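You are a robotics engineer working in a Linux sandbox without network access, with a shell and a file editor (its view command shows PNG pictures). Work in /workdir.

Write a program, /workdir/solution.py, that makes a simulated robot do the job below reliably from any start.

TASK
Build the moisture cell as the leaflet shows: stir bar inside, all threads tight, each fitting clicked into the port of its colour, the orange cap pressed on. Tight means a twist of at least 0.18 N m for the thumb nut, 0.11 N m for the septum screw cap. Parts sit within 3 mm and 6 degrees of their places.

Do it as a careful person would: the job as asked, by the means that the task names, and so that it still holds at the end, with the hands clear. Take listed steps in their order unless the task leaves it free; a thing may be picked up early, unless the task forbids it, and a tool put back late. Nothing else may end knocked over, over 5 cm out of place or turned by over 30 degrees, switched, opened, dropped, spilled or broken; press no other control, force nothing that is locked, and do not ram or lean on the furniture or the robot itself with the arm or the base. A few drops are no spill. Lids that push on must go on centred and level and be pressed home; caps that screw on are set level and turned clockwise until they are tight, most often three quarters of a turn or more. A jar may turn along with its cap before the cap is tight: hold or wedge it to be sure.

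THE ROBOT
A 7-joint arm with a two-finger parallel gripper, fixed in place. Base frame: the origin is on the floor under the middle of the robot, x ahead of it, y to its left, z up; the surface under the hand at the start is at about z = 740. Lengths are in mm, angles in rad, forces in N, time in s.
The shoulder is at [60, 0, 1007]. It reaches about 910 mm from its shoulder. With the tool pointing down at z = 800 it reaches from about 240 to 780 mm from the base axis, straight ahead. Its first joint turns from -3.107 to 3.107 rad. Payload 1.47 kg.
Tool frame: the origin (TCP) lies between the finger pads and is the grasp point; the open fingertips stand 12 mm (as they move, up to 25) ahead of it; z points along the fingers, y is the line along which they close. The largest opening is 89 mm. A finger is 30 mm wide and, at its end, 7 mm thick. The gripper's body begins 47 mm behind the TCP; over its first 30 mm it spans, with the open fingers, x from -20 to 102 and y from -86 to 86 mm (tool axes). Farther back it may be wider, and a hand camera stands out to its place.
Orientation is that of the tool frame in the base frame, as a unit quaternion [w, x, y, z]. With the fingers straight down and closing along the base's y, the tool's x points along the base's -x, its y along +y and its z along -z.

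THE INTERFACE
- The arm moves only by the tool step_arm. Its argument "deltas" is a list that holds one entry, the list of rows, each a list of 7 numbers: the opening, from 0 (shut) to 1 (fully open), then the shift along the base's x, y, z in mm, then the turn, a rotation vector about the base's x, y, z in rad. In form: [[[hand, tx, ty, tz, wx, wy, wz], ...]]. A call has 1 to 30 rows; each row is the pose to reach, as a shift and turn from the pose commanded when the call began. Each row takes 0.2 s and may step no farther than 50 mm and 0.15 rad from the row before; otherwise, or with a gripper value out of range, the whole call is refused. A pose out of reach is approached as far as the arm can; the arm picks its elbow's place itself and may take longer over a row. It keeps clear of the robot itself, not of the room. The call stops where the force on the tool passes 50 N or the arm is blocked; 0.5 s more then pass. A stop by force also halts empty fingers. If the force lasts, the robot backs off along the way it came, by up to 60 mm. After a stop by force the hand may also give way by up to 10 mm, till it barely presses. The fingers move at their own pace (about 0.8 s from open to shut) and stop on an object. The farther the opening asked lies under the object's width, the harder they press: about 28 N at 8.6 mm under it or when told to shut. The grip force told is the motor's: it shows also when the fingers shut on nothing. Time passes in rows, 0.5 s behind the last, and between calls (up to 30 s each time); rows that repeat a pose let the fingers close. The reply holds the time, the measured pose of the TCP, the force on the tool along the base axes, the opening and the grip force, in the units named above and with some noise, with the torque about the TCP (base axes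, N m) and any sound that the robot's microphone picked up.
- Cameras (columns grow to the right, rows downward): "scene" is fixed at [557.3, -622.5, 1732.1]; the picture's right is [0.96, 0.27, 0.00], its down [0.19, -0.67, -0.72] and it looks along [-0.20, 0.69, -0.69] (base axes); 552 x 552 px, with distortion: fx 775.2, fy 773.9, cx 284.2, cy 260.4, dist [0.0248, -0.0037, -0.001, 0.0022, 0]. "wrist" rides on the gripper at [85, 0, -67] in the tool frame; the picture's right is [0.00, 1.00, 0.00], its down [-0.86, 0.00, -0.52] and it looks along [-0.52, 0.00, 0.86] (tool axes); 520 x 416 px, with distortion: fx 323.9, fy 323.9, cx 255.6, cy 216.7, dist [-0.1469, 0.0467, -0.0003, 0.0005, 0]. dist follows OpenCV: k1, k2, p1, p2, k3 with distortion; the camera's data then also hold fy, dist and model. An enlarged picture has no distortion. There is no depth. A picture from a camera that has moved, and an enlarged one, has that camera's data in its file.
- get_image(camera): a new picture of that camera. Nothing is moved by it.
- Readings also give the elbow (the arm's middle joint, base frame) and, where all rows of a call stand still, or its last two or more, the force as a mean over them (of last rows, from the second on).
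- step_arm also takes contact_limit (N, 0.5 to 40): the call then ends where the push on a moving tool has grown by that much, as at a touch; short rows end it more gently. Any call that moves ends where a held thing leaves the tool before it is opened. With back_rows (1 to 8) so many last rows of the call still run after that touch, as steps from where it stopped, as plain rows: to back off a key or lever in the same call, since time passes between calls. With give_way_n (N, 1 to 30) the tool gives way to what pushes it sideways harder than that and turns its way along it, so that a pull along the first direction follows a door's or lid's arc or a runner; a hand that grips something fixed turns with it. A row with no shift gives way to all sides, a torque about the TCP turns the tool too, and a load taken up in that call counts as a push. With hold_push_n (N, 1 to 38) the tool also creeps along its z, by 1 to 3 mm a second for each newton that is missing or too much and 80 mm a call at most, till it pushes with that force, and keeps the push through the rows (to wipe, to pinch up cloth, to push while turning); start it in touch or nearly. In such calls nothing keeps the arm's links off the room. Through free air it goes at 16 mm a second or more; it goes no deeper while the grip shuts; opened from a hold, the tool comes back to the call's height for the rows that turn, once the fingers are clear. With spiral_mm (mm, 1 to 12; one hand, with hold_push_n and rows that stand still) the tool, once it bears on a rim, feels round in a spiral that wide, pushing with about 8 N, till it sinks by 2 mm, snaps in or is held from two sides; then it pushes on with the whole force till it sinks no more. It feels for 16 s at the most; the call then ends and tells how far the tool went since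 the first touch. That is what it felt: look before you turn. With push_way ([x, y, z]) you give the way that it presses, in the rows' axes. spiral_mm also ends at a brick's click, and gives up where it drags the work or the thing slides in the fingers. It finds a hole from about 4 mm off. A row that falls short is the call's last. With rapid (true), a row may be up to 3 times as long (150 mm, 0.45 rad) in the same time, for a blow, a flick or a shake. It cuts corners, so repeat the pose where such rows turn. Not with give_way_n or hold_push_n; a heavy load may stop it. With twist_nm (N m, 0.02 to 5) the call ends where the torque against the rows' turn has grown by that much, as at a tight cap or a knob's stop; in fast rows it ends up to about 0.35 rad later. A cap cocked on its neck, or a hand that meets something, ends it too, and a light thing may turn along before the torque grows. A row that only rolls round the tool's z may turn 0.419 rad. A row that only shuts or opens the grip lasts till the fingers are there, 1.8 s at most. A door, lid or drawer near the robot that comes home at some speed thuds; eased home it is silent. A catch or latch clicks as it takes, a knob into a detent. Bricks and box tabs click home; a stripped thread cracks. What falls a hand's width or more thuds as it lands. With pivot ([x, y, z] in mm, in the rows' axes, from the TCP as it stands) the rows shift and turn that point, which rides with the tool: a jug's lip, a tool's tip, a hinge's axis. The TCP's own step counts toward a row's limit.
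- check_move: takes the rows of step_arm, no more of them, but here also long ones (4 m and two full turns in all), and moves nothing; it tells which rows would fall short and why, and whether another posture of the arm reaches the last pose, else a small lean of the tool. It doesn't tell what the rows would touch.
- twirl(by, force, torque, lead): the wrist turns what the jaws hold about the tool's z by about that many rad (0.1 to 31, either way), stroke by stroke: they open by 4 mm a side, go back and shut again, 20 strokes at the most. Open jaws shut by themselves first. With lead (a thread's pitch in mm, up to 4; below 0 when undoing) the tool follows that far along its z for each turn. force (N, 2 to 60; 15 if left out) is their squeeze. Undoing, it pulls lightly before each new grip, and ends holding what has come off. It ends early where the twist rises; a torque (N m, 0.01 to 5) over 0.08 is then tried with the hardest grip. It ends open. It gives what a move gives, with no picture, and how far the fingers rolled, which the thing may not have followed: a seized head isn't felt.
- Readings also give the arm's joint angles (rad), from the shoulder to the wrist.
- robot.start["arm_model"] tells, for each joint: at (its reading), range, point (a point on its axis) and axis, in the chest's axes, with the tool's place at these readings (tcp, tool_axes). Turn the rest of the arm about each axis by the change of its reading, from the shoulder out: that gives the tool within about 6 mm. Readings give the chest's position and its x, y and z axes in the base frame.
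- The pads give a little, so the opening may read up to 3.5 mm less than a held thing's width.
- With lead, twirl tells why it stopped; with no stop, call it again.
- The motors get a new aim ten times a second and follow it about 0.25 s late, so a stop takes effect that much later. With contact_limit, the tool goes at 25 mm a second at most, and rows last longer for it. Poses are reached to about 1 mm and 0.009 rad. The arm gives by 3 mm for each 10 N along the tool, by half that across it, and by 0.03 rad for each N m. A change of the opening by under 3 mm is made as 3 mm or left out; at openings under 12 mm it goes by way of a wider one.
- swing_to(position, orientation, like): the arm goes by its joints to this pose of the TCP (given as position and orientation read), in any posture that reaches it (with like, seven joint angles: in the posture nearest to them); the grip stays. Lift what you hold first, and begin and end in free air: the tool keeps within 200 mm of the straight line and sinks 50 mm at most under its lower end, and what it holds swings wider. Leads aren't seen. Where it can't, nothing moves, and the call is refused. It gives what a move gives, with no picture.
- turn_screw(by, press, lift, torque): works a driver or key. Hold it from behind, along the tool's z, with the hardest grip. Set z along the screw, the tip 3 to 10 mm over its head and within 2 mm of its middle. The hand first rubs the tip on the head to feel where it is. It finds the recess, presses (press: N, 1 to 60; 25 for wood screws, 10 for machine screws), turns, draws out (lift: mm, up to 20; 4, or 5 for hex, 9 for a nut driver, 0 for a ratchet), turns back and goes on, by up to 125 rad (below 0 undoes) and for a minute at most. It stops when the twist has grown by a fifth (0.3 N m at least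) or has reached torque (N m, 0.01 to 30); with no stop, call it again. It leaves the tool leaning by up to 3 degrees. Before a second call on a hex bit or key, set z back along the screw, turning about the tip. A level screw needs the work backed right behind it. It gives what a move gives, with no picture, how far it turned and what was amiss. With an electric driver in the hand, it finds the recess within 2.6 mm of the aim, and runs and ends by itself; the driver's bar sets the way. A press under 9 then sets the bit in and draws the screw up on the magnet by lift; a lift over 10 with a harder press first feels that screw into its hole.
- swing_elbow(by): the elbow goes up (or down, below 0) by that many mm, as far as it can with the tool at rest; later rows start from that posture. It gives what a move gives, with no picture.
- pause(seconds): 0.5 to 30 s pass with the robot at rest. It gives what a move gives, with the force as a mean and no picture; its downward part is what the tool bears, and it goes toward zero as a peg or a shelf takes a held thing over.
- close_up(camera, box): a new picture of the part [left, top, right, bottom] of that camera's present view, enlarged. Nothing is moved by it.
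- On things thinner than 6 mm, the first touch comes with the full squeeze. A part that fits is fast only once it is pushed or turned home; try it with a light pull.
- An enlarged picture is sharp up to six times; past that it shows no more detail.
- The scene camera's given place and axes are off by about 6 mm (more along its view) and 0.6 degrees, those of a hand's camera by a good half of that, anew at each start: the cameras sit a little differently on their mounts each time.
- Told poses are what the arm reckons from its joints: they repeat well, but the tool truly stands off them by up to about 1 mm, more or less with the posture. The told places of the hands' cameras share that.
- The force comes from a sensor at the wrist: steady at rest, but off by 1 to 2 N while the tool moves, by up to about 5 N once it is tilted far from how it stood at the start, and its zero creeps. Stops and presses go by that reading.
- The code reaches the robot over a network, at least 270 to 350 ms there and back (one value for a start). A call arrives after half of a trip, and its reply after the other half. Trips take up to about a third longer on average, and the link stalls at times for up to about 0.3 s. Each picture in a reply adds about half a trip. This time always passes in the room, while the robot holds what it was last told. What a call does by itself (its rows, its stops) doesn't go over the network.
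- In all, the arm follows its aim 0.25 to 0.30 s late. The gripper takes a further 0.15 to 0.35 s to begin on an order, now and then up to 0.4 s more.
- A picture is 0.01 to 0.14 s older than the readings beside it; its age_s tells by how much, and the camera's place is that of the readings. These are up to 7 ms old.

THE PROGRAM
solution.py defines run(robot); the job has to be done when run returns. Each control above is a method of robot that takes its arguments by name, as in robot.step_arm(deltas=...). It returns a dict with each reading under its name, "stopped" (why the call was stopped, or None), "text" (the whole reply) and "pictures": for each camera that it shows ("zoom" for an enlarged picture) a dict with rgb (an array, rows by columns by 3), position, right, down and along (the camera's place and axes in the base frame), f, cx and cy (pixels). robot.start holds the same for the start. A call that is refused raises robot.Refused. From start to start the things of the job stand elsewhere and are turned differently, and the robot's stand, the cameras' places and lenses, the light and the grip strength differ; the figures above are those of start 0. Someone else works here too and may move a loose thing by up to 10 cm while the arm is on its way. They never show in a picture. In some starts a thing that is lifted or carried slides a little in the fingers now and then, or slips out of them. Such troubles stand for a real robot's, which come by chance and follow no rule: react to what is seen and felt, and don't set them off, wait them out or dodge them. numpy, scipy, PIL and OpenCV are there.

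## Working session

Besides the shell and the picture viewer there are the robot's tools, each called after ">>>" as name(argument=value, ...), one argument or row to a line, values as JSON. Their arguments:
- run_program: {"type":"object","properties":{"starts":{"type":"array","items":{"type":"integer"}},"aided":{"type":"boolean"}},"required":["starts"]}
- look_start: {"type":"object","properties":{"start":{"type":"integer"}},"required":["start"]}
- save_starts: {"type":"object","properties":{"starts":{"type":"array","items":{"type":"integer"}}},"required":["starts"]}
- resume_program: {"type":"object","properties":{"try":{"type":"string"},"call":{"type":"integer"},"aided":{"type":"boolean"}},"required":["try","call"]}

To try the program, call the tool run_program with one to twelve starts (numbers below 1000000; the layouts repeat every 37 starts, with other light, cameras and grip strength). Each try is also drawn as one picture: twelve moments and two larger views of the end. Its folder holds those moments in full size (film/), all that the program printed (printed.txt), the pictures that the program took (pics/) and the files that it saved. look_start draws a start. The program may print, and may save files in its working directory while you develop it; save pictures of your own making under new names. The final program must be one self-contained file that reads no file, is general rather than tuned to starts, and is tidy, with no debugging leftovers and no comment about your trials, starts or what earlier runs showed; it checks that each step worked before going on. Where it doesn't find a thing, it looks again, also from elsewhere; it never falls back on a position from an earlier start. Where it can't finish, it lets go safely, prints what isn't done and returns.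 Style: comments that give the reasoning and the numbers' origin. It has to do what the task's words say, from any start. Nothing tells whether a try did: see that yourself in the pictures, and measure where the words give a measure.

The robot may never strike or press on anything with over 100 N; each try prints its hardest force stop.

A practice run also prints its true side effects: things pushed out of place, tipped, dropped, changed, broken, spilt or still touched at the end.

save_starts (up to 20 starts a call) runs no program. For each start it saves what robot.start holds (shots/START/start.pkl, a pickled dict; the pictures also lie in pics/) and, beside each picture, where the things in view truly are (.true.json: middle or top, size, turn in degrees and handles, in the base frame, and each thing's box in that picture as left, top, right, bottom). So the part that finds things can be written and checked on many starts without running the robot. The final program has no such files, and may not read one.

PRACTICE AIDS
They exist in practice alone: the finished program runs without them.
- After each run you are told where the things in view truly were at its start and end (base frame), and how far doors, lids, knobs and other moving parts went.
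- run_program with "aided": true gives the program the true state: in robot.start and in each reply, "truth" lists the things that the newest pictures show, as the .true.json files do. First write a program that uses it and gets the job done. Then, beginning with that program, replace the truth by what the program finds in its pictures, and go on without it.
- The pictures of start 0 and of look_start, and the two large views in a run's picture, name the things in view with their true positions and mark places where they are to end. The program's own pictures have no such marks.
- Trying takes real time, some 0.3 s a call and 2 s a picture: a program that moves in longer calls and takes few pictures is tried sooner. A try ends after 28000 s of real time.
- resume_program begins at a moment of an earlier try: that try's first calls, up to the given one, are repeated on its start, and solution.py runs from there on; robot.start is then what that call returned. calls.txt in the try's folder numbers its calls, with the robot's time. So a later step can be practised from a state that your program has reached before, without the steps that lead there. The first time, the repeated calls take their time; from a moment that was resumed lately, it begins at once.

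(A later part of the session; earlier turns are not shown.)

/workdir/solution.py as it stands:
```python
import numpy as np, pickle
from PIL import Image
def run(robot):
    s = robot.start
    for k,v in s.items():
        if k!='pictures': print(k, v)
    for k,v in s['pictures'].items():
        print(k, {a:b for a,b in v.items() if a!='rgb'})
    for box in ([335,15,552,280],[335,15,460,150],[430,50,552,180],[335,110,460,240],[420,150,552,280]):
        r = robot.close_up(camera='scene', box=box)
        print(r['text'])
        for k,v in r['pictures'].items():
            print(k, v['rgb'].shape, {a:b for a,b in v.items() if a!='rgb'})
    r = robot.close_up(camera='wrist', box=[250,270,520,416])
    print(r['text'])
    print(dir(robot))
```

View /workdir/v/leaf.png

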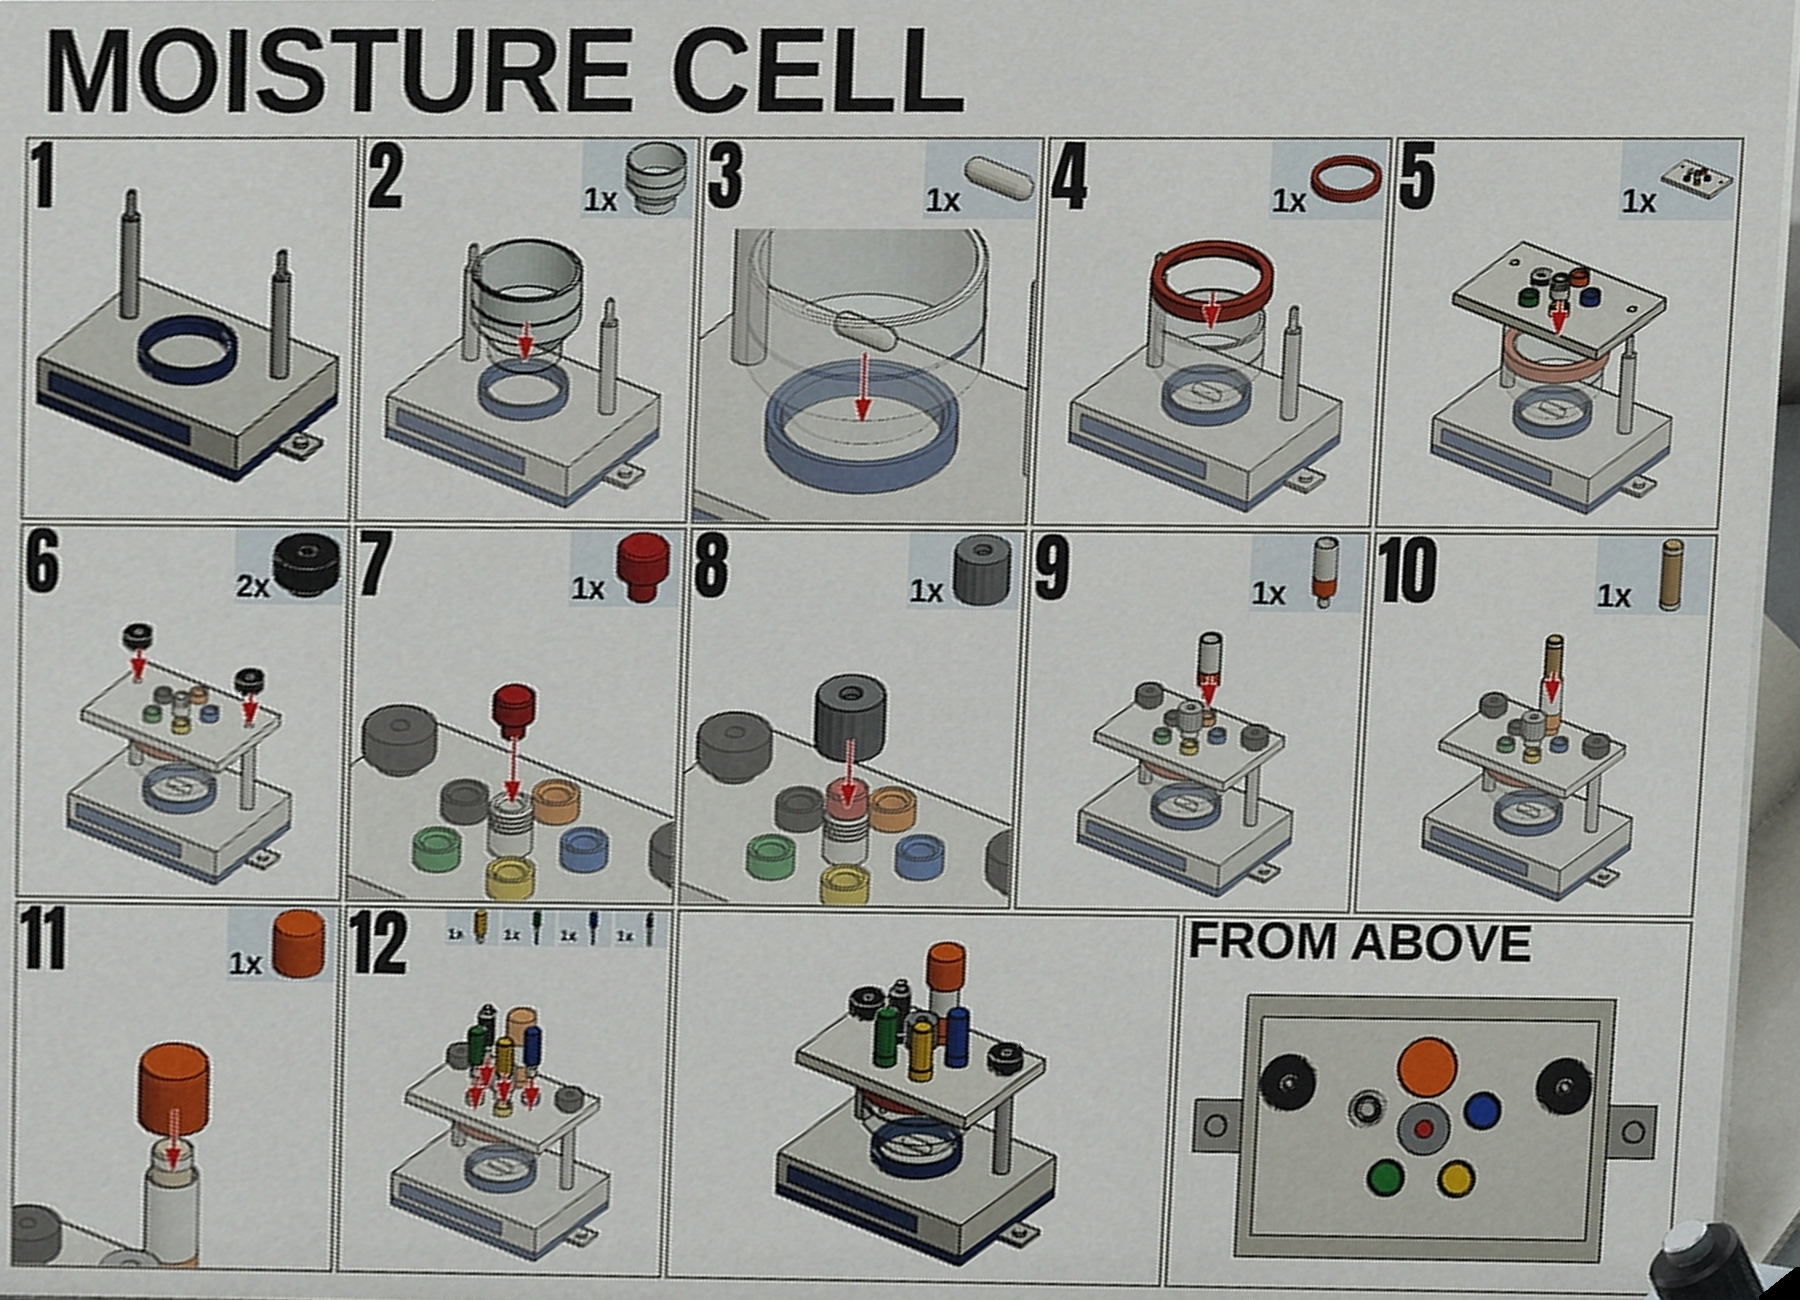

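View /workdir/v/sc0.png

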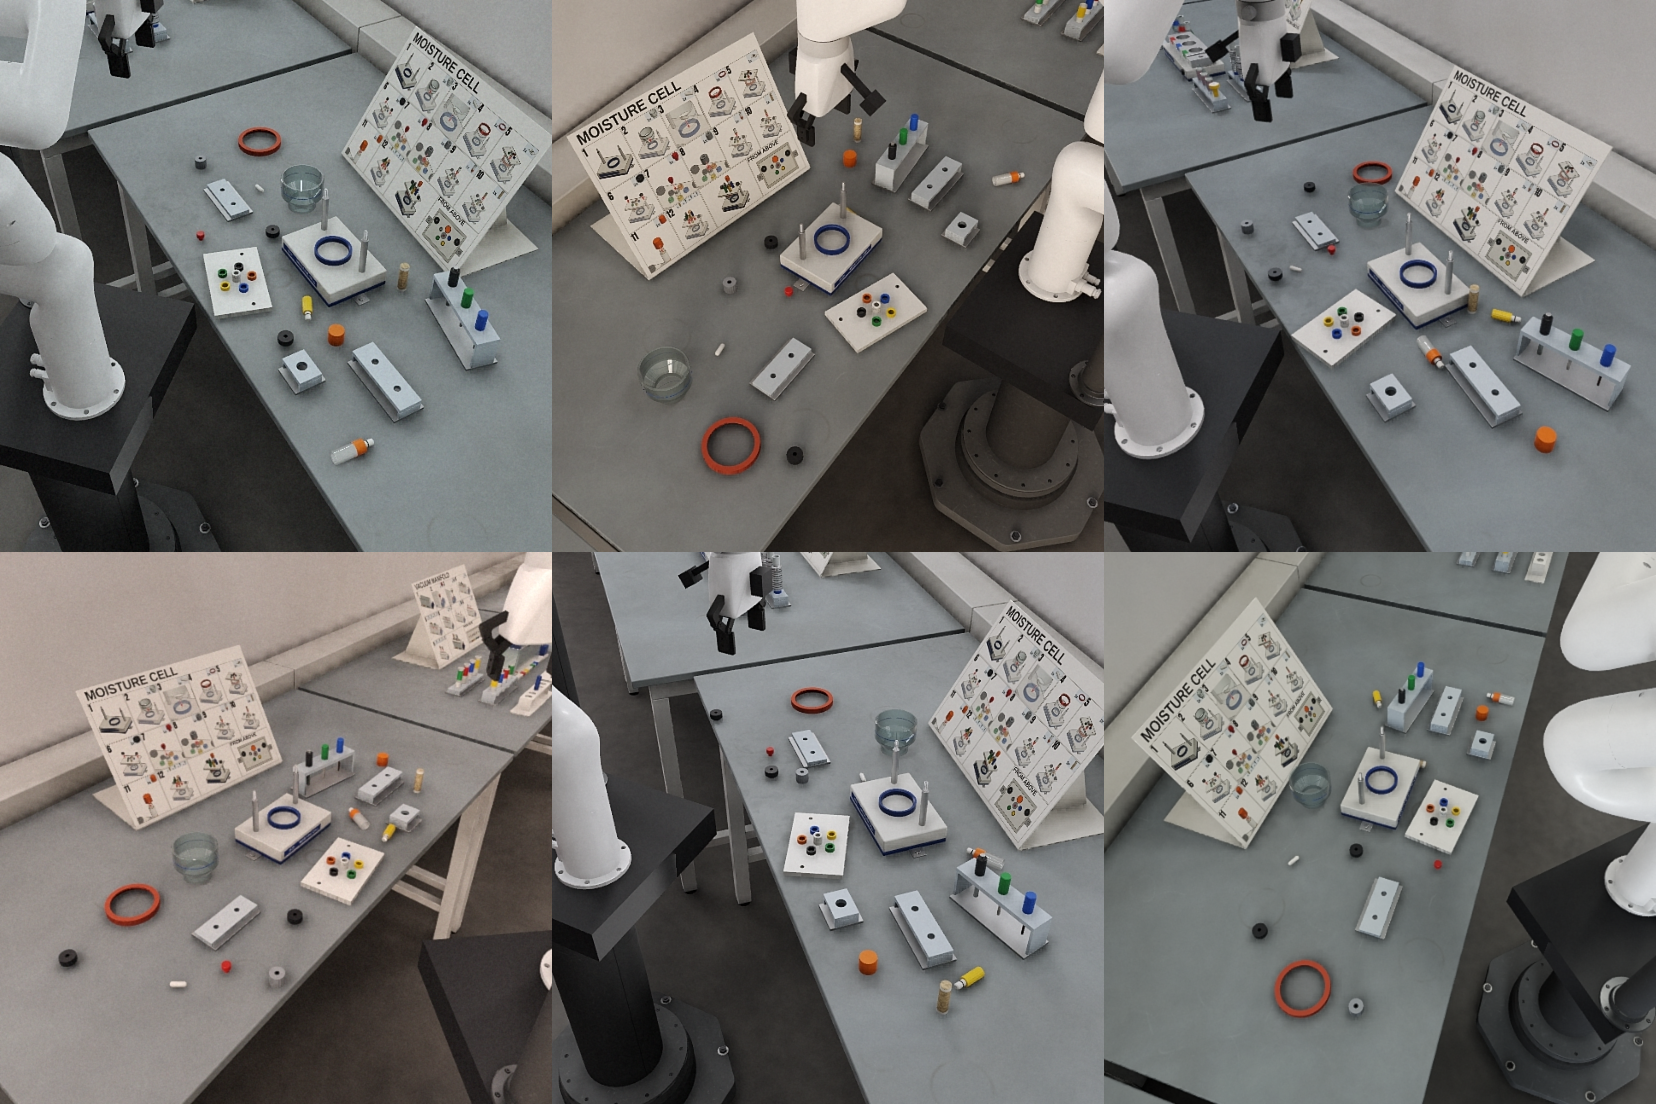

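View /workdir/v/sc6.png

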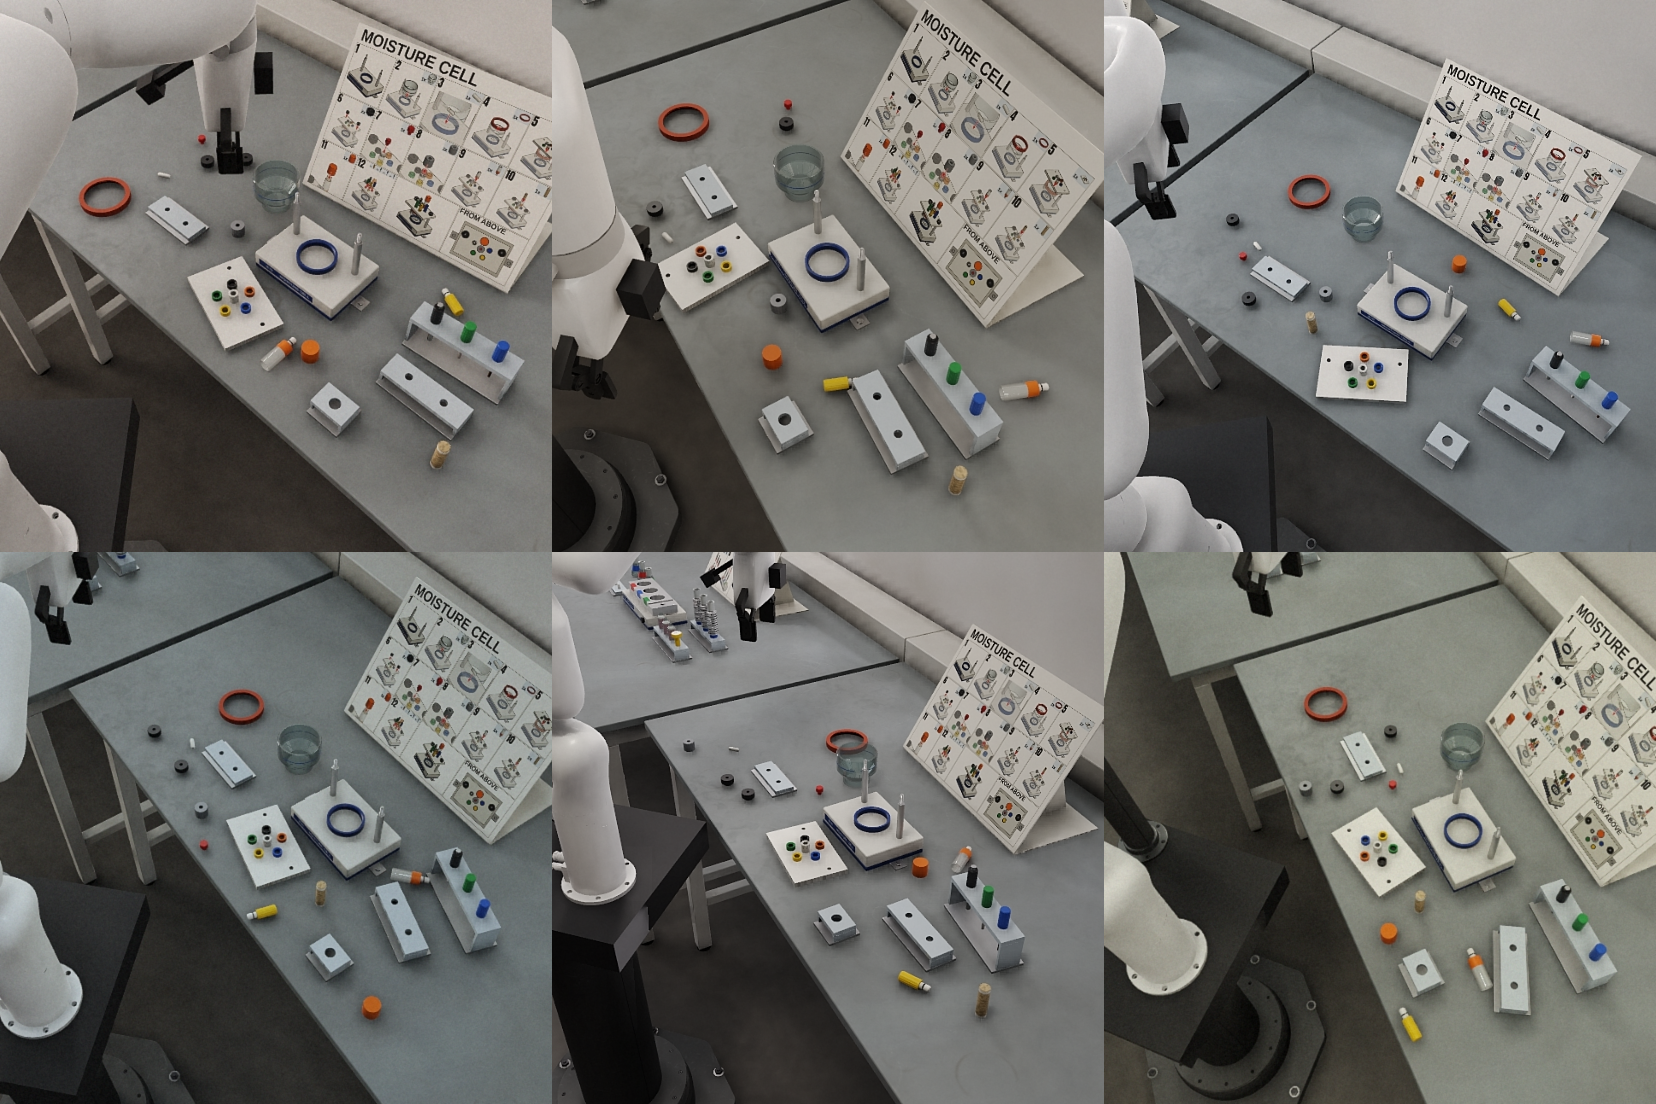

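View /workdir/v/sc12.png

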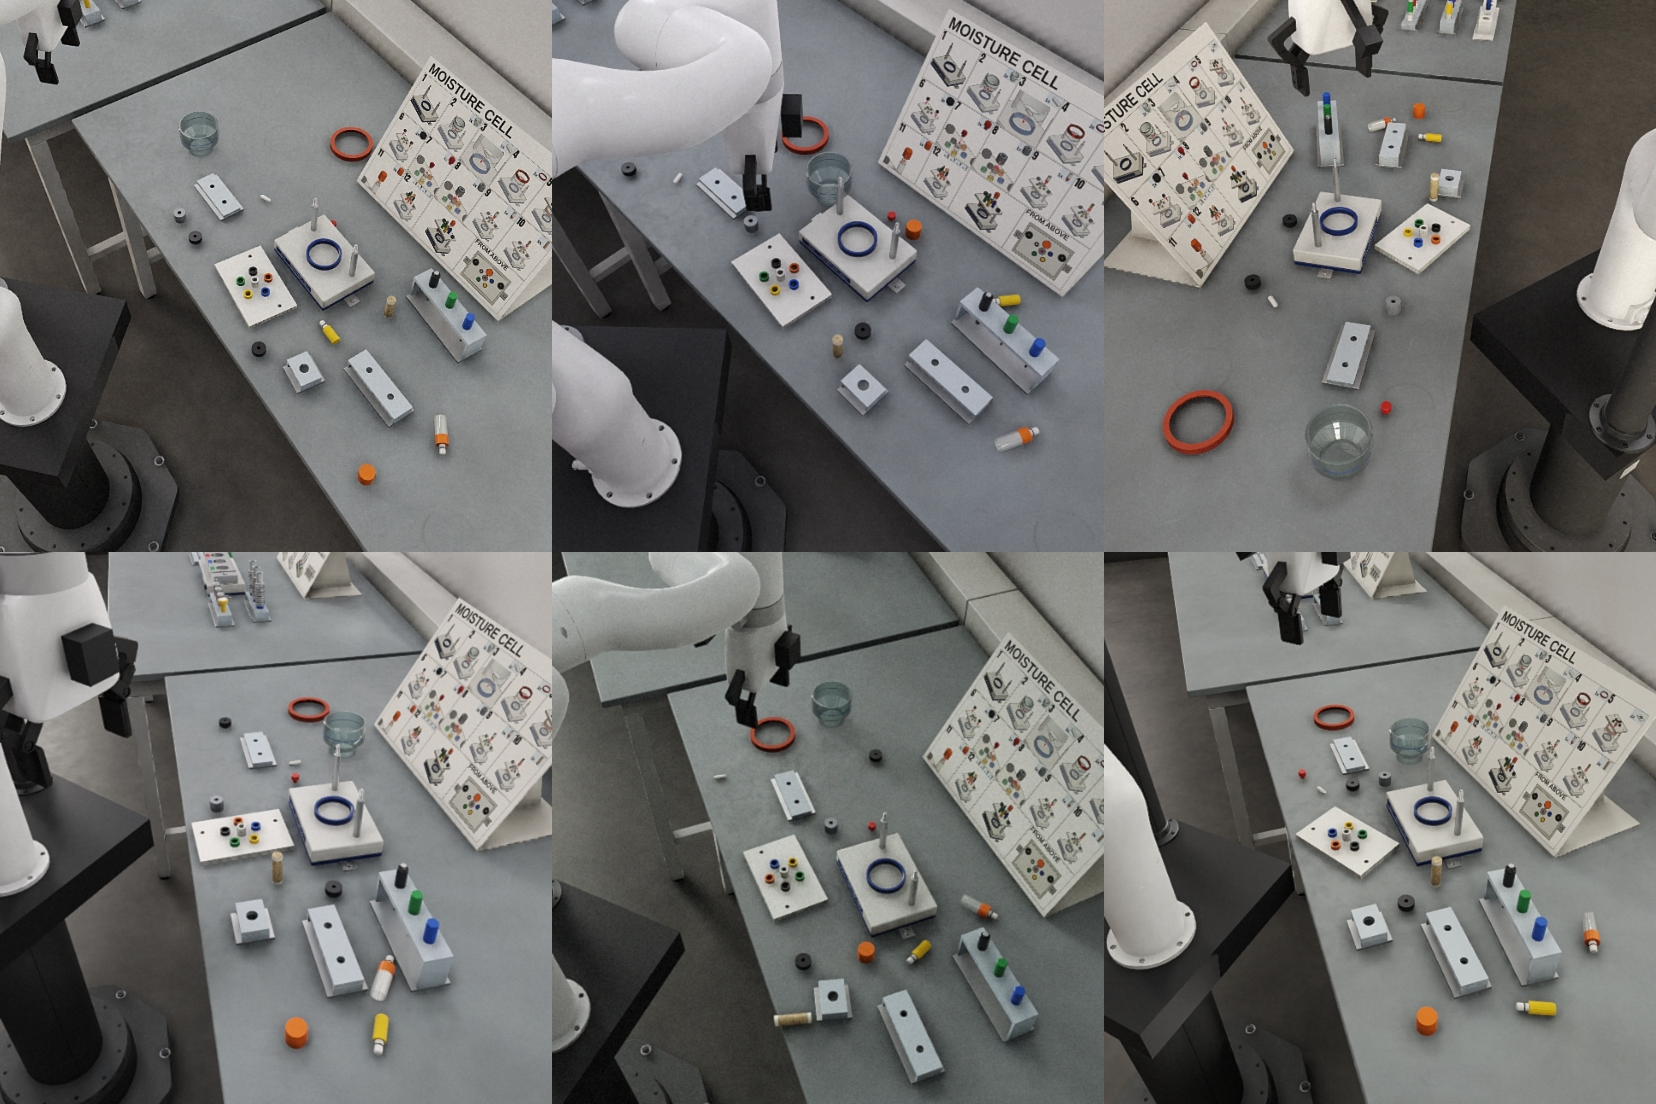

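```bash
cd /workdir; cat > dev/lay.py <<'EOF'
import pickle, json, numpy as np
rows={}
for i in range(20):
    s=pickle.load(open(f'shots/{i}/start.pkl','rb'))
    print(i,s['position'],s['orientation'],s['joint angles'],s['chest position'],s['pictures']['scene']['position'],s['pictures']['scene']['f'],s['pictures']['wrist']['f'], s['pictures']['wrist']['rgb'].shape)
    T=json.load(open(f'shots/{i}/pics/000_scene.true.json'))['things']
    for t in T: rows.setdefault(t['name'],[]).append((i,*t['centre'],t['yaw'],t['tilt'],*t['size']))
for k,v in rows.items():
    v=np.array(v); r=np.hypot(v[:,1]-60,v[:,2])
    print(k,len(v),'r %d..%d'%(r.min(),r.max()),'z',sorted(set(v[:,3])),'tilt',sorted(set(v[:,5])),set(map(tuple,v[:,6:].tolist())))
EOF
python3 dev/lay.py | sed 's/np.float64//g'
```

```text
0 [35.8, 367.1, 1123.2] [0.0, 0.0, 1.0, -0.001] [1.587, -0.353, 0.038, 1.944, 0.014, 1.552, -1.52] [0.1, 0.1, 1007.1] [ 557.3 -622.5 1732.1] 775.2 323.9 (416, 520, 3)
1 [450.6, 190.6, 1055.1] [0.0, 0.0, 1.0, 0.0] [1.585, -0.307, -0.986, 1.946, -0.258, 1.374, -2.47] [0.1, -0.1, 1006.9] [-129.4  968.3 1889.9] 773.8 323.9 (416, 520, 3)
2 [86.9, 473.0, 1037.2] [0.0, 0.0, 1.0, -0.001] [1.504, -0.017, 0.009, 1.859, 0.0, 1.302, -1.627] [0.1, -0.2, 1006.9] [ 523.2 -438.4 1490.9] 594.6 323.9 (416, 520, 3)
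3 [359.0, 46.3, 1118.7] [0.0, 0.001, 1.0, -0.001] [1.346, -0.874, -0.663, 2.084, -0.506, 1.785, -2.375] [-0.1, 0.2, 1007.0] [-430.2  502.6 1421.2] 544.0 323.9 (416, 520, 3)
4 [189.3, 317.4, 1056.1] [0.002, -0.001, 1.0, 0.001] [1.173, -0.466, 0.01, 2.231, 0.003, 1.375, -1.962] [0.2, -0.2, 1007.2] [ 846.8 -694.9 1657.9] 775.2 323.9 (416, 520, 3)
5 [399.5, -78.6, 1075.9] [0.0, 0.0, 1.0, 0.0] [-1.686, -0.979, 0.864, 2.089, 0.698, 1.763, 2.192] [0.1, -0.1, 1006.9] [-147.1  635.2 1650.4] 538.2 323.9 (416, 520, 3)
6 [322.0, 422.3, 1046.8] [0.0, 0.001, 1.0, 0.0] [1.002, 0.059, 0.014, 1.742, 0.0, 1.34, -2.124] [-0.1, -0.0, 1006.9] [ 378.3 -229.6 1588.9] 646.1 323.9 (416, 520, 3)
7 [413.6, -53.0, 1069.2] [0.0, 0.0, 1.0, 0.0] [-1.475, -0.833, 0.873, 2.103, 0.604, 1.639, 2.391] [0.1, 0.1, 1007.0] [ 697.5 -342.8 1650.7] 720.6 323.9 (416, 520, 3)
8 [98.2, 403.5, 1124.2] [0.002, 0.0, 1.0, -0.001] [1.454, -0.229, 0.021, 1.831, 0.002, 1.541, -1.667] [0.1, 0.1, 1007.1] [ 311.  -202.7 1704.1] 589.7 323.9 (416, 520, 3)
9 [30.9, 447.2, 1130.8] [0.0, 0.0, 1.0, 0.0] [1.611, -0.08, 0.023, 1.66, 0.002, 1.562, -1.506] [0.1, 0.1, 1007.1] [ 519.  -451.7 1880.3] 775.2 323.9 (416, 520, 3)
10 [195.1, 451.8, 1053.4] [0.0, 0.0, 1.0, 0.0] [1.262, -0.028, 0.017, 1.824, 0.0, 1.346, -1.862] [0.2, 0.2, 1006.9] [ 752.1 -861.6 1617.4] 775.2 323.9 (416, 520, 3)
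11 [104.0, 450.9, 1138.9] [0.0, 0.0, 1.0, 0.0] [1.452, -0.058, 0.019, 1.611, 0.002, 1.587, -1.669] [0.2, -0.0, 1007.1] [ 513.5 -166.5 1637.3] 565.1 323.9 (416, 520, 3)
12 [32.6, 445.6, 1110.9] [0.0, 0.0, 1.0, 0.0] [1.6, -0.099, 0.03, 1.738, 0.003, 1.501, -1.511] [0.1, -0.1, 1007.2] [ 598.  -454.6 1948.6] 746.5 323.9 (416, 520, 3)
13 [244.6, 281.3, 1053.7] [0.0, 0.0, 1.0, 0.0] [0.99, -0.487, 0.0, 2.251, 0.0, 1.375, -2.152] [-0.0, -0.0, 1007.0] [ 355.2 -255.7 1680.8] 639.7 323.9 (416, 520, 3)
14 [388.8, 325.3, 1092.2] [0.0, 0.0, 1.0, 0.0] [0.764, -0.051, 0.016, 1.74, 0.0, 1.454, -2.363] [0.2, -0.1, 1007.0] [-304.6  690.4 1485.5] 618.3 323.9 (416, 520, 3)
15 [387.5, -53.3, 1119.8] [-0.002, -0.001, 1.0, -0.001] [1.143, -0.836, -0.757, 2.005, -0.55, 1.782, -2.691] [0.0, -0.0, 1006.9] [ 805.6 -354.6 1426.4] 603.6 323.9 (416, 520, 3)
16 [240.5, 424.5, 1128.9] [0.0, 0.0, 1.0, 0.0] [1.157, -0.035, 0.01, 1.616, 0.0, 1.562, -1.974] [-0.0, -0.0, 1007.2] [ 680.1 -304.3 1886.1] 775.2 323.9 (416, 520, 3)
17 [189.9, 304.6, 1138.5] [-0.002, 0.0, 1.0, 0.0] [1.161, -0.461, 0.003, 1.986, 0.005, 1.616, -1.977] [0.1, -0.1, 1007.0] [ 634.  -339.3 1457.8] 590.9 323.9 (416, 520, 3)
18 [473.3, -115.2, 1052.2] [0.0, -0.001, 1.0, -0.001] [-0.843, -0.199, 0.517, 1.979, 0.099, 1.335, 2.782] [-0.0, -0.1, 1007.0] [ 306.5  688.5 1429. ] 617.1 323.9 (416, 520, 3)
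19 [374.3, 116.8, 1093.4] [0.001, 0.0, 1.0, 0.001] [1.21, -0.625, -0.595, 2.119, -0.335, 1.559, -2.431] [0.1, 0.0, 1007.0] [-242.5  812.  1393.4] 577.8 323.9 (416, 520, 3)
glass cell 20 r 473..806 z [(776.0)] tilt [(0.0), (1.0)] {(84.0, 84.0, 72.0)}
cell stir bar 20 r 362..695 z [(744.0)] tilt [(90.0)] {(8.0, 8.0, 25.0)}
seal ring 20 r 413..839 z [(746.0)] tilt [(0.0)] {(93.0, 93.0, 12.0)}
cell lid 20 r 271..456 z [(754.0)] tilt [(0.0)] {(156.0, 100.0, 28.0)}
septum 20 r 323..802 z [(748.0)] tilt [(0.0)] {(15.0, 15.0, 17.0)}
sieve cartridge 20 r 333..707 z [(748.0), (769.0)] tilt [(0.0), (90.0)] {(16.0, 16.0, 58.0)}
thumb nut 40 r 330..789 z [(748.0)] tilt [(0.0)] {(26.0, 26.0, 16.0)}
septum screw cap 20 r 356..605 z [(750.0)] tilt [(0.0)] {(24.0, 24.0, 20.0)}
platinum electrode 20 r 389..741 z [(798.0)] tilt [(0.0)] {(16.0, 16.0, 92.0)}
dosing tip 20 r 420..772 z [(795.0)] tilt [(0.0)] {(16.0, 16.0, 86.0)}
drain tube 20 r 401..755 z [(795.0)] tilt [(0.0)] {(16.0, 16.0, 86.0)}
port stopper 20 r 372..707 z [(748.0), (749.0)] tilt [(85.0), (90.0)] {(16.0, 16.0, 50.0)}
drying tube 20 r 253..790 z [(750.0), (751.0)] tilt [(90.0)] {(21.0, 21.0, 66.0)}
drying tube cap 20 r 360..695 z [(753.0)] tilt [(0.0)] {(27.0, 27.0, 25.0)}
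septum stand 11 r 428..584 z [(747.0)] tilt [(0.0)] {(112.0, 56.0, 14.0)}
moisture cell leaflet 2 r 707..714 z [(873.0)] tilt [(0.0)] {(420.0, 193.0, 265.0)}
sieve stand 7 r 326..467 z [(753.0)] tilt [(0.0)] {(57.0, 56.0, 26.0)}
```

```bash
cd /workdir; cat > dev/x_lib.py <<'EOF'
import numpy as np, pickle, time, os, math
import cv2
from scipy.spatial.transform import Rotation as Rot
np.set_printoptions(precision=2, suppress=True, linewidth=200)
def quatR(q): return Rot.from_quat([q[1],q[2],q[3],q[0]]).as_matrix()
def down(psi, tilt=0.0):
    x=np.array([np.cos(psi),np.sin(psi),0]); z=np.array([0,0,-1.0]); y=np.cross(z,x)
    return np.column_stack([x,y,z])@Rot.from_rotvec([0,tilt,0]).as_matrix()
class X:
    def __init__(s,robot):
        s.r=robot; s.last=robot.start; s.hand=s.last['width']/89.0; s.n=0
        if s.hand>0.97: s.hand=1.0
    @property
    def p(s): return np.array(s.last['position'],float)
    @property
    def R(s): return quatR(s.last['orientation'])
    def call(s,name,**k):
        t=time.time()
        r=getattr(s.r,name)(**k)
        if 'position' in r: s.last=r
        s.n+=1
        return r
    def show(s,tag=''):
        r=s.last
        print(s.n,tag,'t',r['t'],'p',r['position'],'F',r['wrist_force'],'T',r['torque'],'w',r['width'],r['grip_force'],'q',r['joint angles'],r['stopped'])
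    def go(s,p=None,R=None,hand=None,step=45,astep=0.14,hold=0,**k):
        p=s.p if p is None else np.array(p,float); R=s.R if R is None else R
        if hand is not None: s.hand=hand
        for it in range(5):
            d=p-s.p; w=Rot.from_matrix(R@s.R.T).as_rotvec()
            n=max(1,math.ceil(np.linalg.norm(d)/step),math.ceil(np.linalg.norm(w)/astep))
            m=min(n,30-hold)
            rows=[[s.hand,*(d*i/n),*(w*i/n)] for i in range(1,m+1)]
            rows+= [rows[-1]]*hold
            r=s.call('step_arm',deltas=[[list(map(float,x)) for x in rows]],**k)
            if m==n or r['stopped']: break
        return r
    def grip(s,mm):
        s.hand=mm/89.0
        return s.call('step_arm',deltas=[[[s.hand,0,0,0,0,0,0]]*2])
    def pic(s,name,cam='wrist',box=None):
        r=s.call('get_image',camera=cam) if box is None else s.call('close_up',camera=cam,box=[float(b) for b in box])
        P=list(r['pictures'].values())[0]
        P=dict(P); P['tp']=s.p; P['tR']=s.R; P['q']=s.last['joint angles']; P['width']=s.last['width']; P['truth']=r.get('truth')
        pickle.dump(P,open(name+'.pkl','wb')); cv2.imwrite(name+'.png',P['rgb'][...,::-1])
        return P
    def zoom(s,name,X,rad,cam='wrist'):
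        if cam=='wrist':
            c=s.p+s.R@np.array([85,0,-67.]); A=np.array([[0,1,0],[-.8566,0,-.516],[-.516,0,.8566]])@s.R.T
            P=s.r.start['pictures'].get('wrist') or dict(f=323.9,cx=255.6,cy=216.7,dist=[-0.1469,0.0467,0,0,0])
        else:
            P=s.scene; c=P['position']; A=np.array([P['right'],P['down'],P['along']])
        v=A@(np.array(X)-c); x=v[:2]/v[2]; r2=x@x; k=P['dist']; x=x*(1+k[0]*r2+k[1]*r2*r2)
        u=P['f']*x+[P['cx'],P['cy']]; h=P['f']*rad/v[2]
        W,H=(520,416) if cam=='wrist' else (552,552)
        return s.pic(name,cam,[max(0,u[0]-h),max(0,u[1]-h*H/W),min(W,u[0]+h),min(H,u[1]+h*H/W)])
    def view(s,X,psi,dist,tilt=0.0):
        R=down(psi,tilt); al=R@np.array([-.516,0,.8566]); c=np.array(X)-al*dist
        return s.go(c-R@np.array([85,0,-67.]),R)
EOF
cat > dev/e1.py <<'EOF'
def run(robot):
    a=X(robot); a.scene=robot.start['pictures']['scene']
    T={t['name']:t for t in robot.start['truth']}
    t0=time.time()
    r=a.go(a.p+[0,0,-20]); print(r['text']); print(r.keys(), r['pictures'].keys(), time.time()-t0)
    a.zoom('grip0',a.p+[0,0,60],150,'scene')
    a.go([200,300,1000],down(np.radians(135))); a.show()
    a.zoom('grip1',a.p+[0,0,70],160,'scene')
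    a.go([200,300,1000],down(np.radians(90))); a.show()
    a.zoom('grip2',a.p+[0,0,70],160,'scene')
    a.grip(16); a.show()
    a.zoom('grip3',a.p+[0,0,70],160,'scene')
    a.pic('closed16')
    a.go([200,300,1000],down(np.radians(15))); a.show()
    a.zoom('grip4',a.p+[0,0,70],160,'scene')
    a.grip(89)
    a.zoom('grip5',a.p+[0,0,70],160,'scene')
    for n,rad in (('cell lid',95),('glass cell',60),('seal ring',60),('septum',20),('septum screw cap',22),('cell stir bar',22),('thumb nut',22),('port stopper',35),('drying tube',45),('drying tube cap',25),('sieve cartridge',45),('drain tube',95)):
        c=np.array(T[n]['centre'])
        psi=np.arctan2(c[1],c[0]-60)+np.radians(90)
        a.view(c,psi,270); a.show(n)
        a.zoom(n.replace(' ','_'),c,rad)
    a.view([370,385,790],np.radians(135),300); a.pic('base'); a.zoom('basez',[370,385,790],120)
    print(time.time()-t0)
EOF
cat dev/x_lib.py dev/e1.py > solution.py
```

```text
(no output)
```

>>> run_program(
  starts=[0],
  aided=true,
)

```text
start 0: the program ran to its end; ended at 58 s after 40 calls; force stops 0; side effects: none; picture: runs/003_start0/film.png
truly, at the start (base frame, mm): glass cell middle [275.0, 526.0, 776.0], turned 127.0 degrees; cell stir bar middle [179.0, 551.0, 744.0], turned -128.0 degrees; seal ring middle [132.0, 706.0, 746.0], turned -159.0 degrees; cell lid middle [218.0, 284.0, 754.0], turned -63.0 degrees; septum middle [116.0, 377.0, 748.0], turned -105.0 degrees; sieve cartridge middle [505.0, 352.0, 769.0], turned -48.0 degrees; thumb nut middle [340.0, 176.0, 748.0], turned 20.0 degrees; thumb nut middle [244.0, 425.0, 748.0], turned -157.0 degrees; septum screw cap middle [36.0, 594.0, 750.0], turned 139.0 degrees; platinum electrode middle [589.0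, 323.0, 798.0], turned -58.0 degrees; dosing tip middle [642.0, 238.0, 795.0], turned -58.0 degrees; drain tube middle [615.0, 280.0, 795.0], turned -58.0 degrees; port stopper middle [358.0, 251.0, 748.0], turned -73.0 degrees; drying tube middle [493.0, -2.0, 750.0], turned 42.0 degrees; drying tube cap middle [419.0, 204.0, 753.0], turned 132.0 degrees; septum stand middle [129.0, 497.0, 747.0], turned -45.0 degrees
truly, at the end (base frame, mm): glass cell middle [275.0, 526.0, 776.0], turned 127.0 degrees; cell stir bar middle [179.0, 551.0, 744.0], turned -128.0 degrees; seal ring middle [132.0, 706.0, 746.0], turned -159.0 degrees; cell lid middle [218.0, 284.0, 754.0], turned -63.0 degrees; septum middle [116.0, 377.0, 748.0], turned -105.0 degrees; sieve cartridge middle [505.0, 352.0, 769.0], turned -48.0 degrees; thumb nut middle [340.0, 176.0, 748.0], turned 20.0 degrees; thumb nut middle [244.0, 425.0, 748.0], turned -157.0 degrees; septum screw cap middle [36.0, 594.0, 750.0], turned 139.0 degrees; platinum electrode middle [589.0, 323.0, 798.0], turned -58.0 degrees; dosing tip middle [642.0, 238.0, 795.0], turned -58.0 degrees; drain tube middle [615.0, 280.0, 795.0], turned -58.0 degrees; port stopper middle [358.0, 251.0, 748.0], turned -73.0 degrees; drying tube middle [493.0, -2.0, 750.0], turned 42.0 degrees; drying tube cap middle [419.0, 204.0, 753.0], turned 132.0 degrees; moisture cell leaflet middle [523.0, 618.0, 873.0], turned -49.0 degrees
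70879173278809
3  t 4.4 p [199.5, 300.3, 1000.3] F [-0.2, -0.1, -0.1] T [0.01, -0.03, 0.0] w 88.7 0.1 q [1.265, -0.496, -0.11, 2.407, -0.052, 1.232, -1.171] None
5  t 7.8 p [200.2, 299.4, 999.5] F [-0.2, 0.2, -0.2] T [-0.03, -0.04, 0.01] w 88.7 0.0 q [1.121, -0.497, 0.012, 2.414, 0.003, 1.225, -0.443] None
7  t 10.4 p [200.2, 299.4, 999.5] F [-0.3, 0.2, -0.2] T [-0.03, -0.05, 0.01] w 16.3 0.0 q [1.121, -0.497, 0.012, 2.414, 0.003, 1.225, -0.443] None
10  t 14.4 p [200.6, 299.8, 999.8] F [-0.3, 0.1, -0.3] T [-0.02, -0.04, 0.0] w 16.3 0.1 q [0.866, -0.51, 0.225, 2.41, 0.113, 1.232, 0.77] None
14 cell lid t 22.1 p [170.5, 311.0, 918.1] F [-0.2, -0.3, 0.0] T [0.05, -0.04, -0.01] w 88.4 0.1 q [1.332, -0.422, -0.094, 2.595, -0.054, 0.967, -1.36] None
16 glass cell t 25.5 p [224.3, 546.4, 941.7] F [-0.3, -0.1, -0.2] T [0.01, -0.05, 0.0] w 88.4 0.0 q [1.379, 0.358, -0.119, 1.655, 0.047, 1.131, -1.506] None
18 seal ring t 28.3 p [81.7, 706.0, 910.4] F [-0.3, 0.0, -0.4] T [-0.01, -0.05, 0.0] w 88.4 0.0 q [1.538, 1.178, 0.019, 0.365, -0.019, 1.6, -1.484] None
20 septum t 32.5 p [62.4, 386.1, 911.9] F [-0.3, -0.1, 0.1] T [0.02, -0.04, 0.0] w 88.4 0.1 q [1.567, -0.213, -0.007, 2.435, 0.01, 0.915, -1.44] None
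22 septum screw cap t 35.0 p [-17.8, 592.1, 914.5] F [-0.1, -0.1, 0.3] T [0.02, -0.03, 0.0] w 88.4 0.0 q [1.651, 0.475, 0.065, 1.557, -0.04, 1.115, -1.457] None
24 cell stir bar t 38.0 p [124.9, 561.9, 908.6] F [-0.2, 0.0, -0.1] T [0.0, -0.02, 0.0] w 88.4 0.1 q [1.454, 0.368, 0.002, 1.731, 0.002, 1.04, -1.477] None
26 thumb nut t 40.2 p [194.4, 446.0, 912.1] F [-0.4, -0.1, -0.2] T [0.01, -0.06, 0.0] w 88.4 0.1 q [1.335, 0.047, -0.058, 2.152, 0.005, 0.937, -1.456] None
28 port stopper t 42.8 p [322.3, 292.5, 912.0] F [-0.5, -0.2, -0.2] T [0.03, -0.07, 0.0] w 88.4 0.1 q [1.187, -0.195, -0.339, 2.403, -0.077, 0.927, -1.37] None
30 drying tube t 45.7 p [493.8, 52.8, 914.0] F [-0.3, -0.1, -0.4] T [0.02, -0.04, 0.0] w 88.4 0.0 q [0.798, -0.054, -0.668, 2.248, -0.044, 0.941, -1.408] None
32 drying tube cap t 49.1 p [393.0, 251.0, 917.8] F [-0.1, -0.3, -0.1] T [0.04, -0.02, 0.01] w 88.4 0.1 q [1.018, -0.124, -0.363, 2.318, -0.054, 0.939, -1.4] None
34 sieve cartridge t 52.1 p [471.2, 394.9, 933.0] F [-0.1, 0.0, -0.1] T [0.0, -0.02, 0.0] w 88.4 0.0 q [1.068, 0.386, -0.36, 1.662, 0.148, 1.124, -1.573] None
36 drain tube t 54.3 p [589.9, 327.9, 959.6] F [0.0, -0.1, -0.5] T [0.01, 0.0, 0.0] w 88.4 0.1 q [0.859, 0.583, -0.438, 1.311, 0.243, 1.3, -1.618] None
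123.01128578186035
```

```bash
cd /workdir; ls runs; d=$(ls -d runs/* | tail -1); ls $d $d/pics; cat $d/printed.txt
```

```text
002_start0
003_start0
runs/003_start0:
base.pkl
base.png
basez.pkl
basez.png
calls.txt
cell_lid.pkl
cell_lid.png
cell_stir_bar.pkl
cell_stir_bar.png
closed16.pkl
closed16.png
drain_tube.pkl
drain_tube.png
drying_tube.pkl
drying_tube.png
drying_tube_cap.pkl
drying_tube_cap.png
film
film.png
glass_cell.pkl
glass_cell.png
grip0.pkl
grip0.png
grip1.pkl
grip1.png
grip2.pkl
grip2.png
grip3.pkl
grip3.png
grip4.pkl
grip4.png
grip5.pkl
grip5.png
pics
port_stopper.pkl
port_stopper.png
printed.txt
seal_ring.pkl
seal_ring.png
septum.pkl
septum.png
septum_screw_cap.pkl
septum_screw_cap.png
sieve_cartridge.pkl
sieve_cartridge.png
solution.py
thumb_nut.pkl
thumb_nut.png

runs/003_start0/pics:
000_scene.json
000_scene.png
000_wrist.json
000_wrist.png
002_zoom.json
002_zoom.png
004_zoom.json
004_zoom.png
007_zoom.json
007_zoom.png
009_zoom.json
009_zoom.png
010_wrist.json
010_wrist.png
013_zoom.json
013_zoom.png
015_zoom.json
015_zoom.png
018_zoom.json
018_zoom.png
020_zoom.json
020_zoom.png
023_zoom.json
023_zoom.png
025_zoom.json
025_zoom.png
028_zoom.json
028_zoom.png
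030_zoom.json
030_zoom.png
033_zoom.json
033_zoom.png
035_zoom.json
035_zoom.png
038_zoom.json
038_zoom.png
040_zoom.json
040_zoom.png
043_zoom.json
043_zoom.png
045_zoom.json
045_zoom.png
048_wrist.json
048_wrist.png
049_zoom.json
049_zoom.png
t: 0.9
position: [35.8, 367.3, 1103.7]
orientation: [0.0, 0.0, 1.0, 0.0]
wrist_force: [-0.1, -0.3, 0.0]
torque: [0.05, -0.02, -0.01]
width: 88.7
grip_force: 0.1
joint angles: [1.583, -0.365, 0.042, 2.011, 0.016, 1.496, -1.522]
elbow: [58.0, -55.0, 1299.0]
joints allow a turn about the tool's z of: [4.887, -1.571]
chest position: [0.1, 0.1, 1007.1]
chest axes: [[1.0, 0.0, 0.0], [0.0, 1.0, 0.0], [0.0, 0.0, 1.0]]
dict_keys(['stopped', 'text', 't', 'position', 'orientation', 'wrist_force', 'torque', 'width', 'grip_force', 'joint angles', 'elbow', "joints allow a turn about the tool's z of", 'chest position', 'chest axes', 'truth', 'pictures']) dict_keys([]) 1.7870879173278809
3  t 4.4 p [199.5, 300.3, 1000.3] F [-0.2, -0.1, -0.1] T [0.01, -0.03, 0.0] w 88.7 0.1 q [1.265, -0.496, -0.11, 2.407, -0.052, 1.232, -1.171] None
5  t 7.8 p [200.2, 299.4, 999.5] F [-0.2, 0.2, -0.2] T [-0.03, -0.04, 0.01] w 88.7 0.0 q [1.121, -0.497, 0.012, 2.414, 0.003, 1.225, -0.443] None
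7  t 10.4 p [200.2, 299.4, 999.5] F [-0.3, 0.2, -0.2] T [-0.03, -0.05, 0.01] w 16.3 0.0 q [1.121, -0.497, 0.012, 2.414, 0.003, 1.225, -0.443] None
10  t 14.4 p [200.6, 299.8, 999.8] F [-0.3, 0.1, -0.3] T [-0.02, -0.04, 0.0] w 16.3 0.1 q [0.866, -0.51, 0.225, 2.41, 0.113, 1.232, 0.77] None
14 cell lid t 22.1 p [170.5, 311.0, 918.1] F [-0.2, -0.3, 0.0] T [0.05, -0.04, -0.01] w 88.4 0.1 q [1.332, -0.422, -0.094, 2.595, -0.054, 0.967, -1.36] None
16 glass cell t 25.5 p [224.3, 546.4, 941.7] F [-0.3, -0.1, -0.2] T [0.01, -0.05, 0.0] w 88.4 0.0 q [1.379, 0.358, -0.119, 1.655, 0.047, 1.131, -1.506] None
18 seal ring t 28.3 p [81.7, 706.0, 910.4] F [-0.3, 0.0, -0.4] T [-0.01, -0.05, 0.0] w 88.4 0.0 q [1.538, 1.178, 0.019, 0.365, -0.019, 1.6, -1.484] None
20 septum t 32.5 p [62.4, 386.1, 911.9] F [-0.3, -0.1, 0.1] T [0.02, -0.04, 0.0] w 88.4 0.1 q [1.567, -0.213, -0.007, 2.435, 0.01, 0.915, -1.44] None
22 septum screw cap t 35.0 p [-17.8, 592.1, 914.5] F [-0.1, -0.1, 0.3] T [0.02, -0.03, 0.0] w 88.4 0.0 q [1.651, 0.475, 0.065, 1.557, -0.04, 1.115, -1.457] None
24 cell stir bar t 38.0 p [124.9, 561.9, 908.6] F [-0.2, 0.0, -0.1] T [0.0, -0.02, 0.0] w 88.4 0.1 q [1.454, 0.368, 0.002, 1.731, 0.002, 1.04, -1.477] None
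26 thumb nut t 40.2 p [194.4, 446.0, 912.1] F [-0.4, -0.1, -0.2] T [0.01, -0.06, 0.0] w 88.4 0.1 q [1.335, 0.047, -0.058, 2.152, 0.005, 0.937, -1.456] None
28 port stopper t 42.8 p [322.3, 292.5, 912.0] F [-0.5, -0.2, -0.2] T [0.03, -0.07, 0.0] w 88.4 0.1 q [1.187, -0.195, -0.339, 2.403, -0.077, 0.927, -1.37] None
30 drying tube t 45.7 p [493.8, 52.8, 914.0] F [-0.3, -0.1, -0.4] T [0.02, -0.04, 0.0] w 88.4 0.0 q [0.798, -0.054, -0.668, 2.248, -0.044, 0.941, -1.408] None
32 drying tube cap t 49.1 p [393.0, 251.0, 917.8] F [-0.1, -0.3, -0.1] T [0.04, -0.02, 0.01] w 88.4 0.1 q [1.018, -0.124, -0.363, 2.318, -0.054, 0.939, -1.4] None
34 sieve cartridge t 52.1 p [471.2, 394.9, 933.0] F [-0.1, 0.0, -0.1] T [0.0, -0.02, 0.0] w 88.4 0.0 q [1.068, 0.386, -0.36, 1.662, 0.148, 1.124, -1.573] None
36 drain tube t 54.3 p [589.9, 327.9, 959.6] F [0.0, -0.1, -0.5] T [0.01, 0.0, 0.0] w 88.4 0.1 q [0.859, 0.583, -0.438, 1.311, 0.243, 1.3, -1.618] None
123.01128578186035
```

```bash
cd /workdir; cat > dev/mont.py <<'EOF'
import sys, cv2, numpy as np, os
out=sys.argv[1]; cols=int(sys.argv[2]); args=sys.argv[3:]
sc=1.0
if args[0].startswith('x'): sc=float(args[0][1:]); args=args[1:]
ims=[]
for f in args:
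    im=cv2.imread(f)
    if im is None: continue
    if sc!=1: im=cv2.resize(im,None,fx=sc,fy=sc,interpolation=cv2.INTER_AREA if sc<1 else cv2.INTER_CUBIC)
    cv2.putText(im,os.path.basename(f)[:-4],(4,14),0,0.5,(0,255,255),1); ims.append(im)
H=max(i.shape[0] for i in ims); W=max(i.shape[1] for i in ims)
ims=[cv2.copyMakeBorder(i,0,H-i.shape[0],0,W-i.shape[1],0) for i in ims]
while len(ims)%cols: ims.append(np.zeros_like(ims[0]))
cv2.imwrite(out,np.vstack([np.hstack(ims[i:i+cols]) for i in range(0,len(ims),cols)]))
EOF
d=runs/003_start0; python3 dev/mont.py v/a.png 3 $d/grip?.png; python3 dev/mont.py v/b.png 3 $d/{cell_lid,glass_cell,seal_ring,septum,septum_screw_cap,cell_stir_bar,thumb_nut,port_stopper,drying_tube}.png;  python3 dev/mont.py v/c.png 3 $d/{drying_tube_cap,sieve_cartridge,drain_tube,base,basez,closed16}.png
```

```text
(no output)
```

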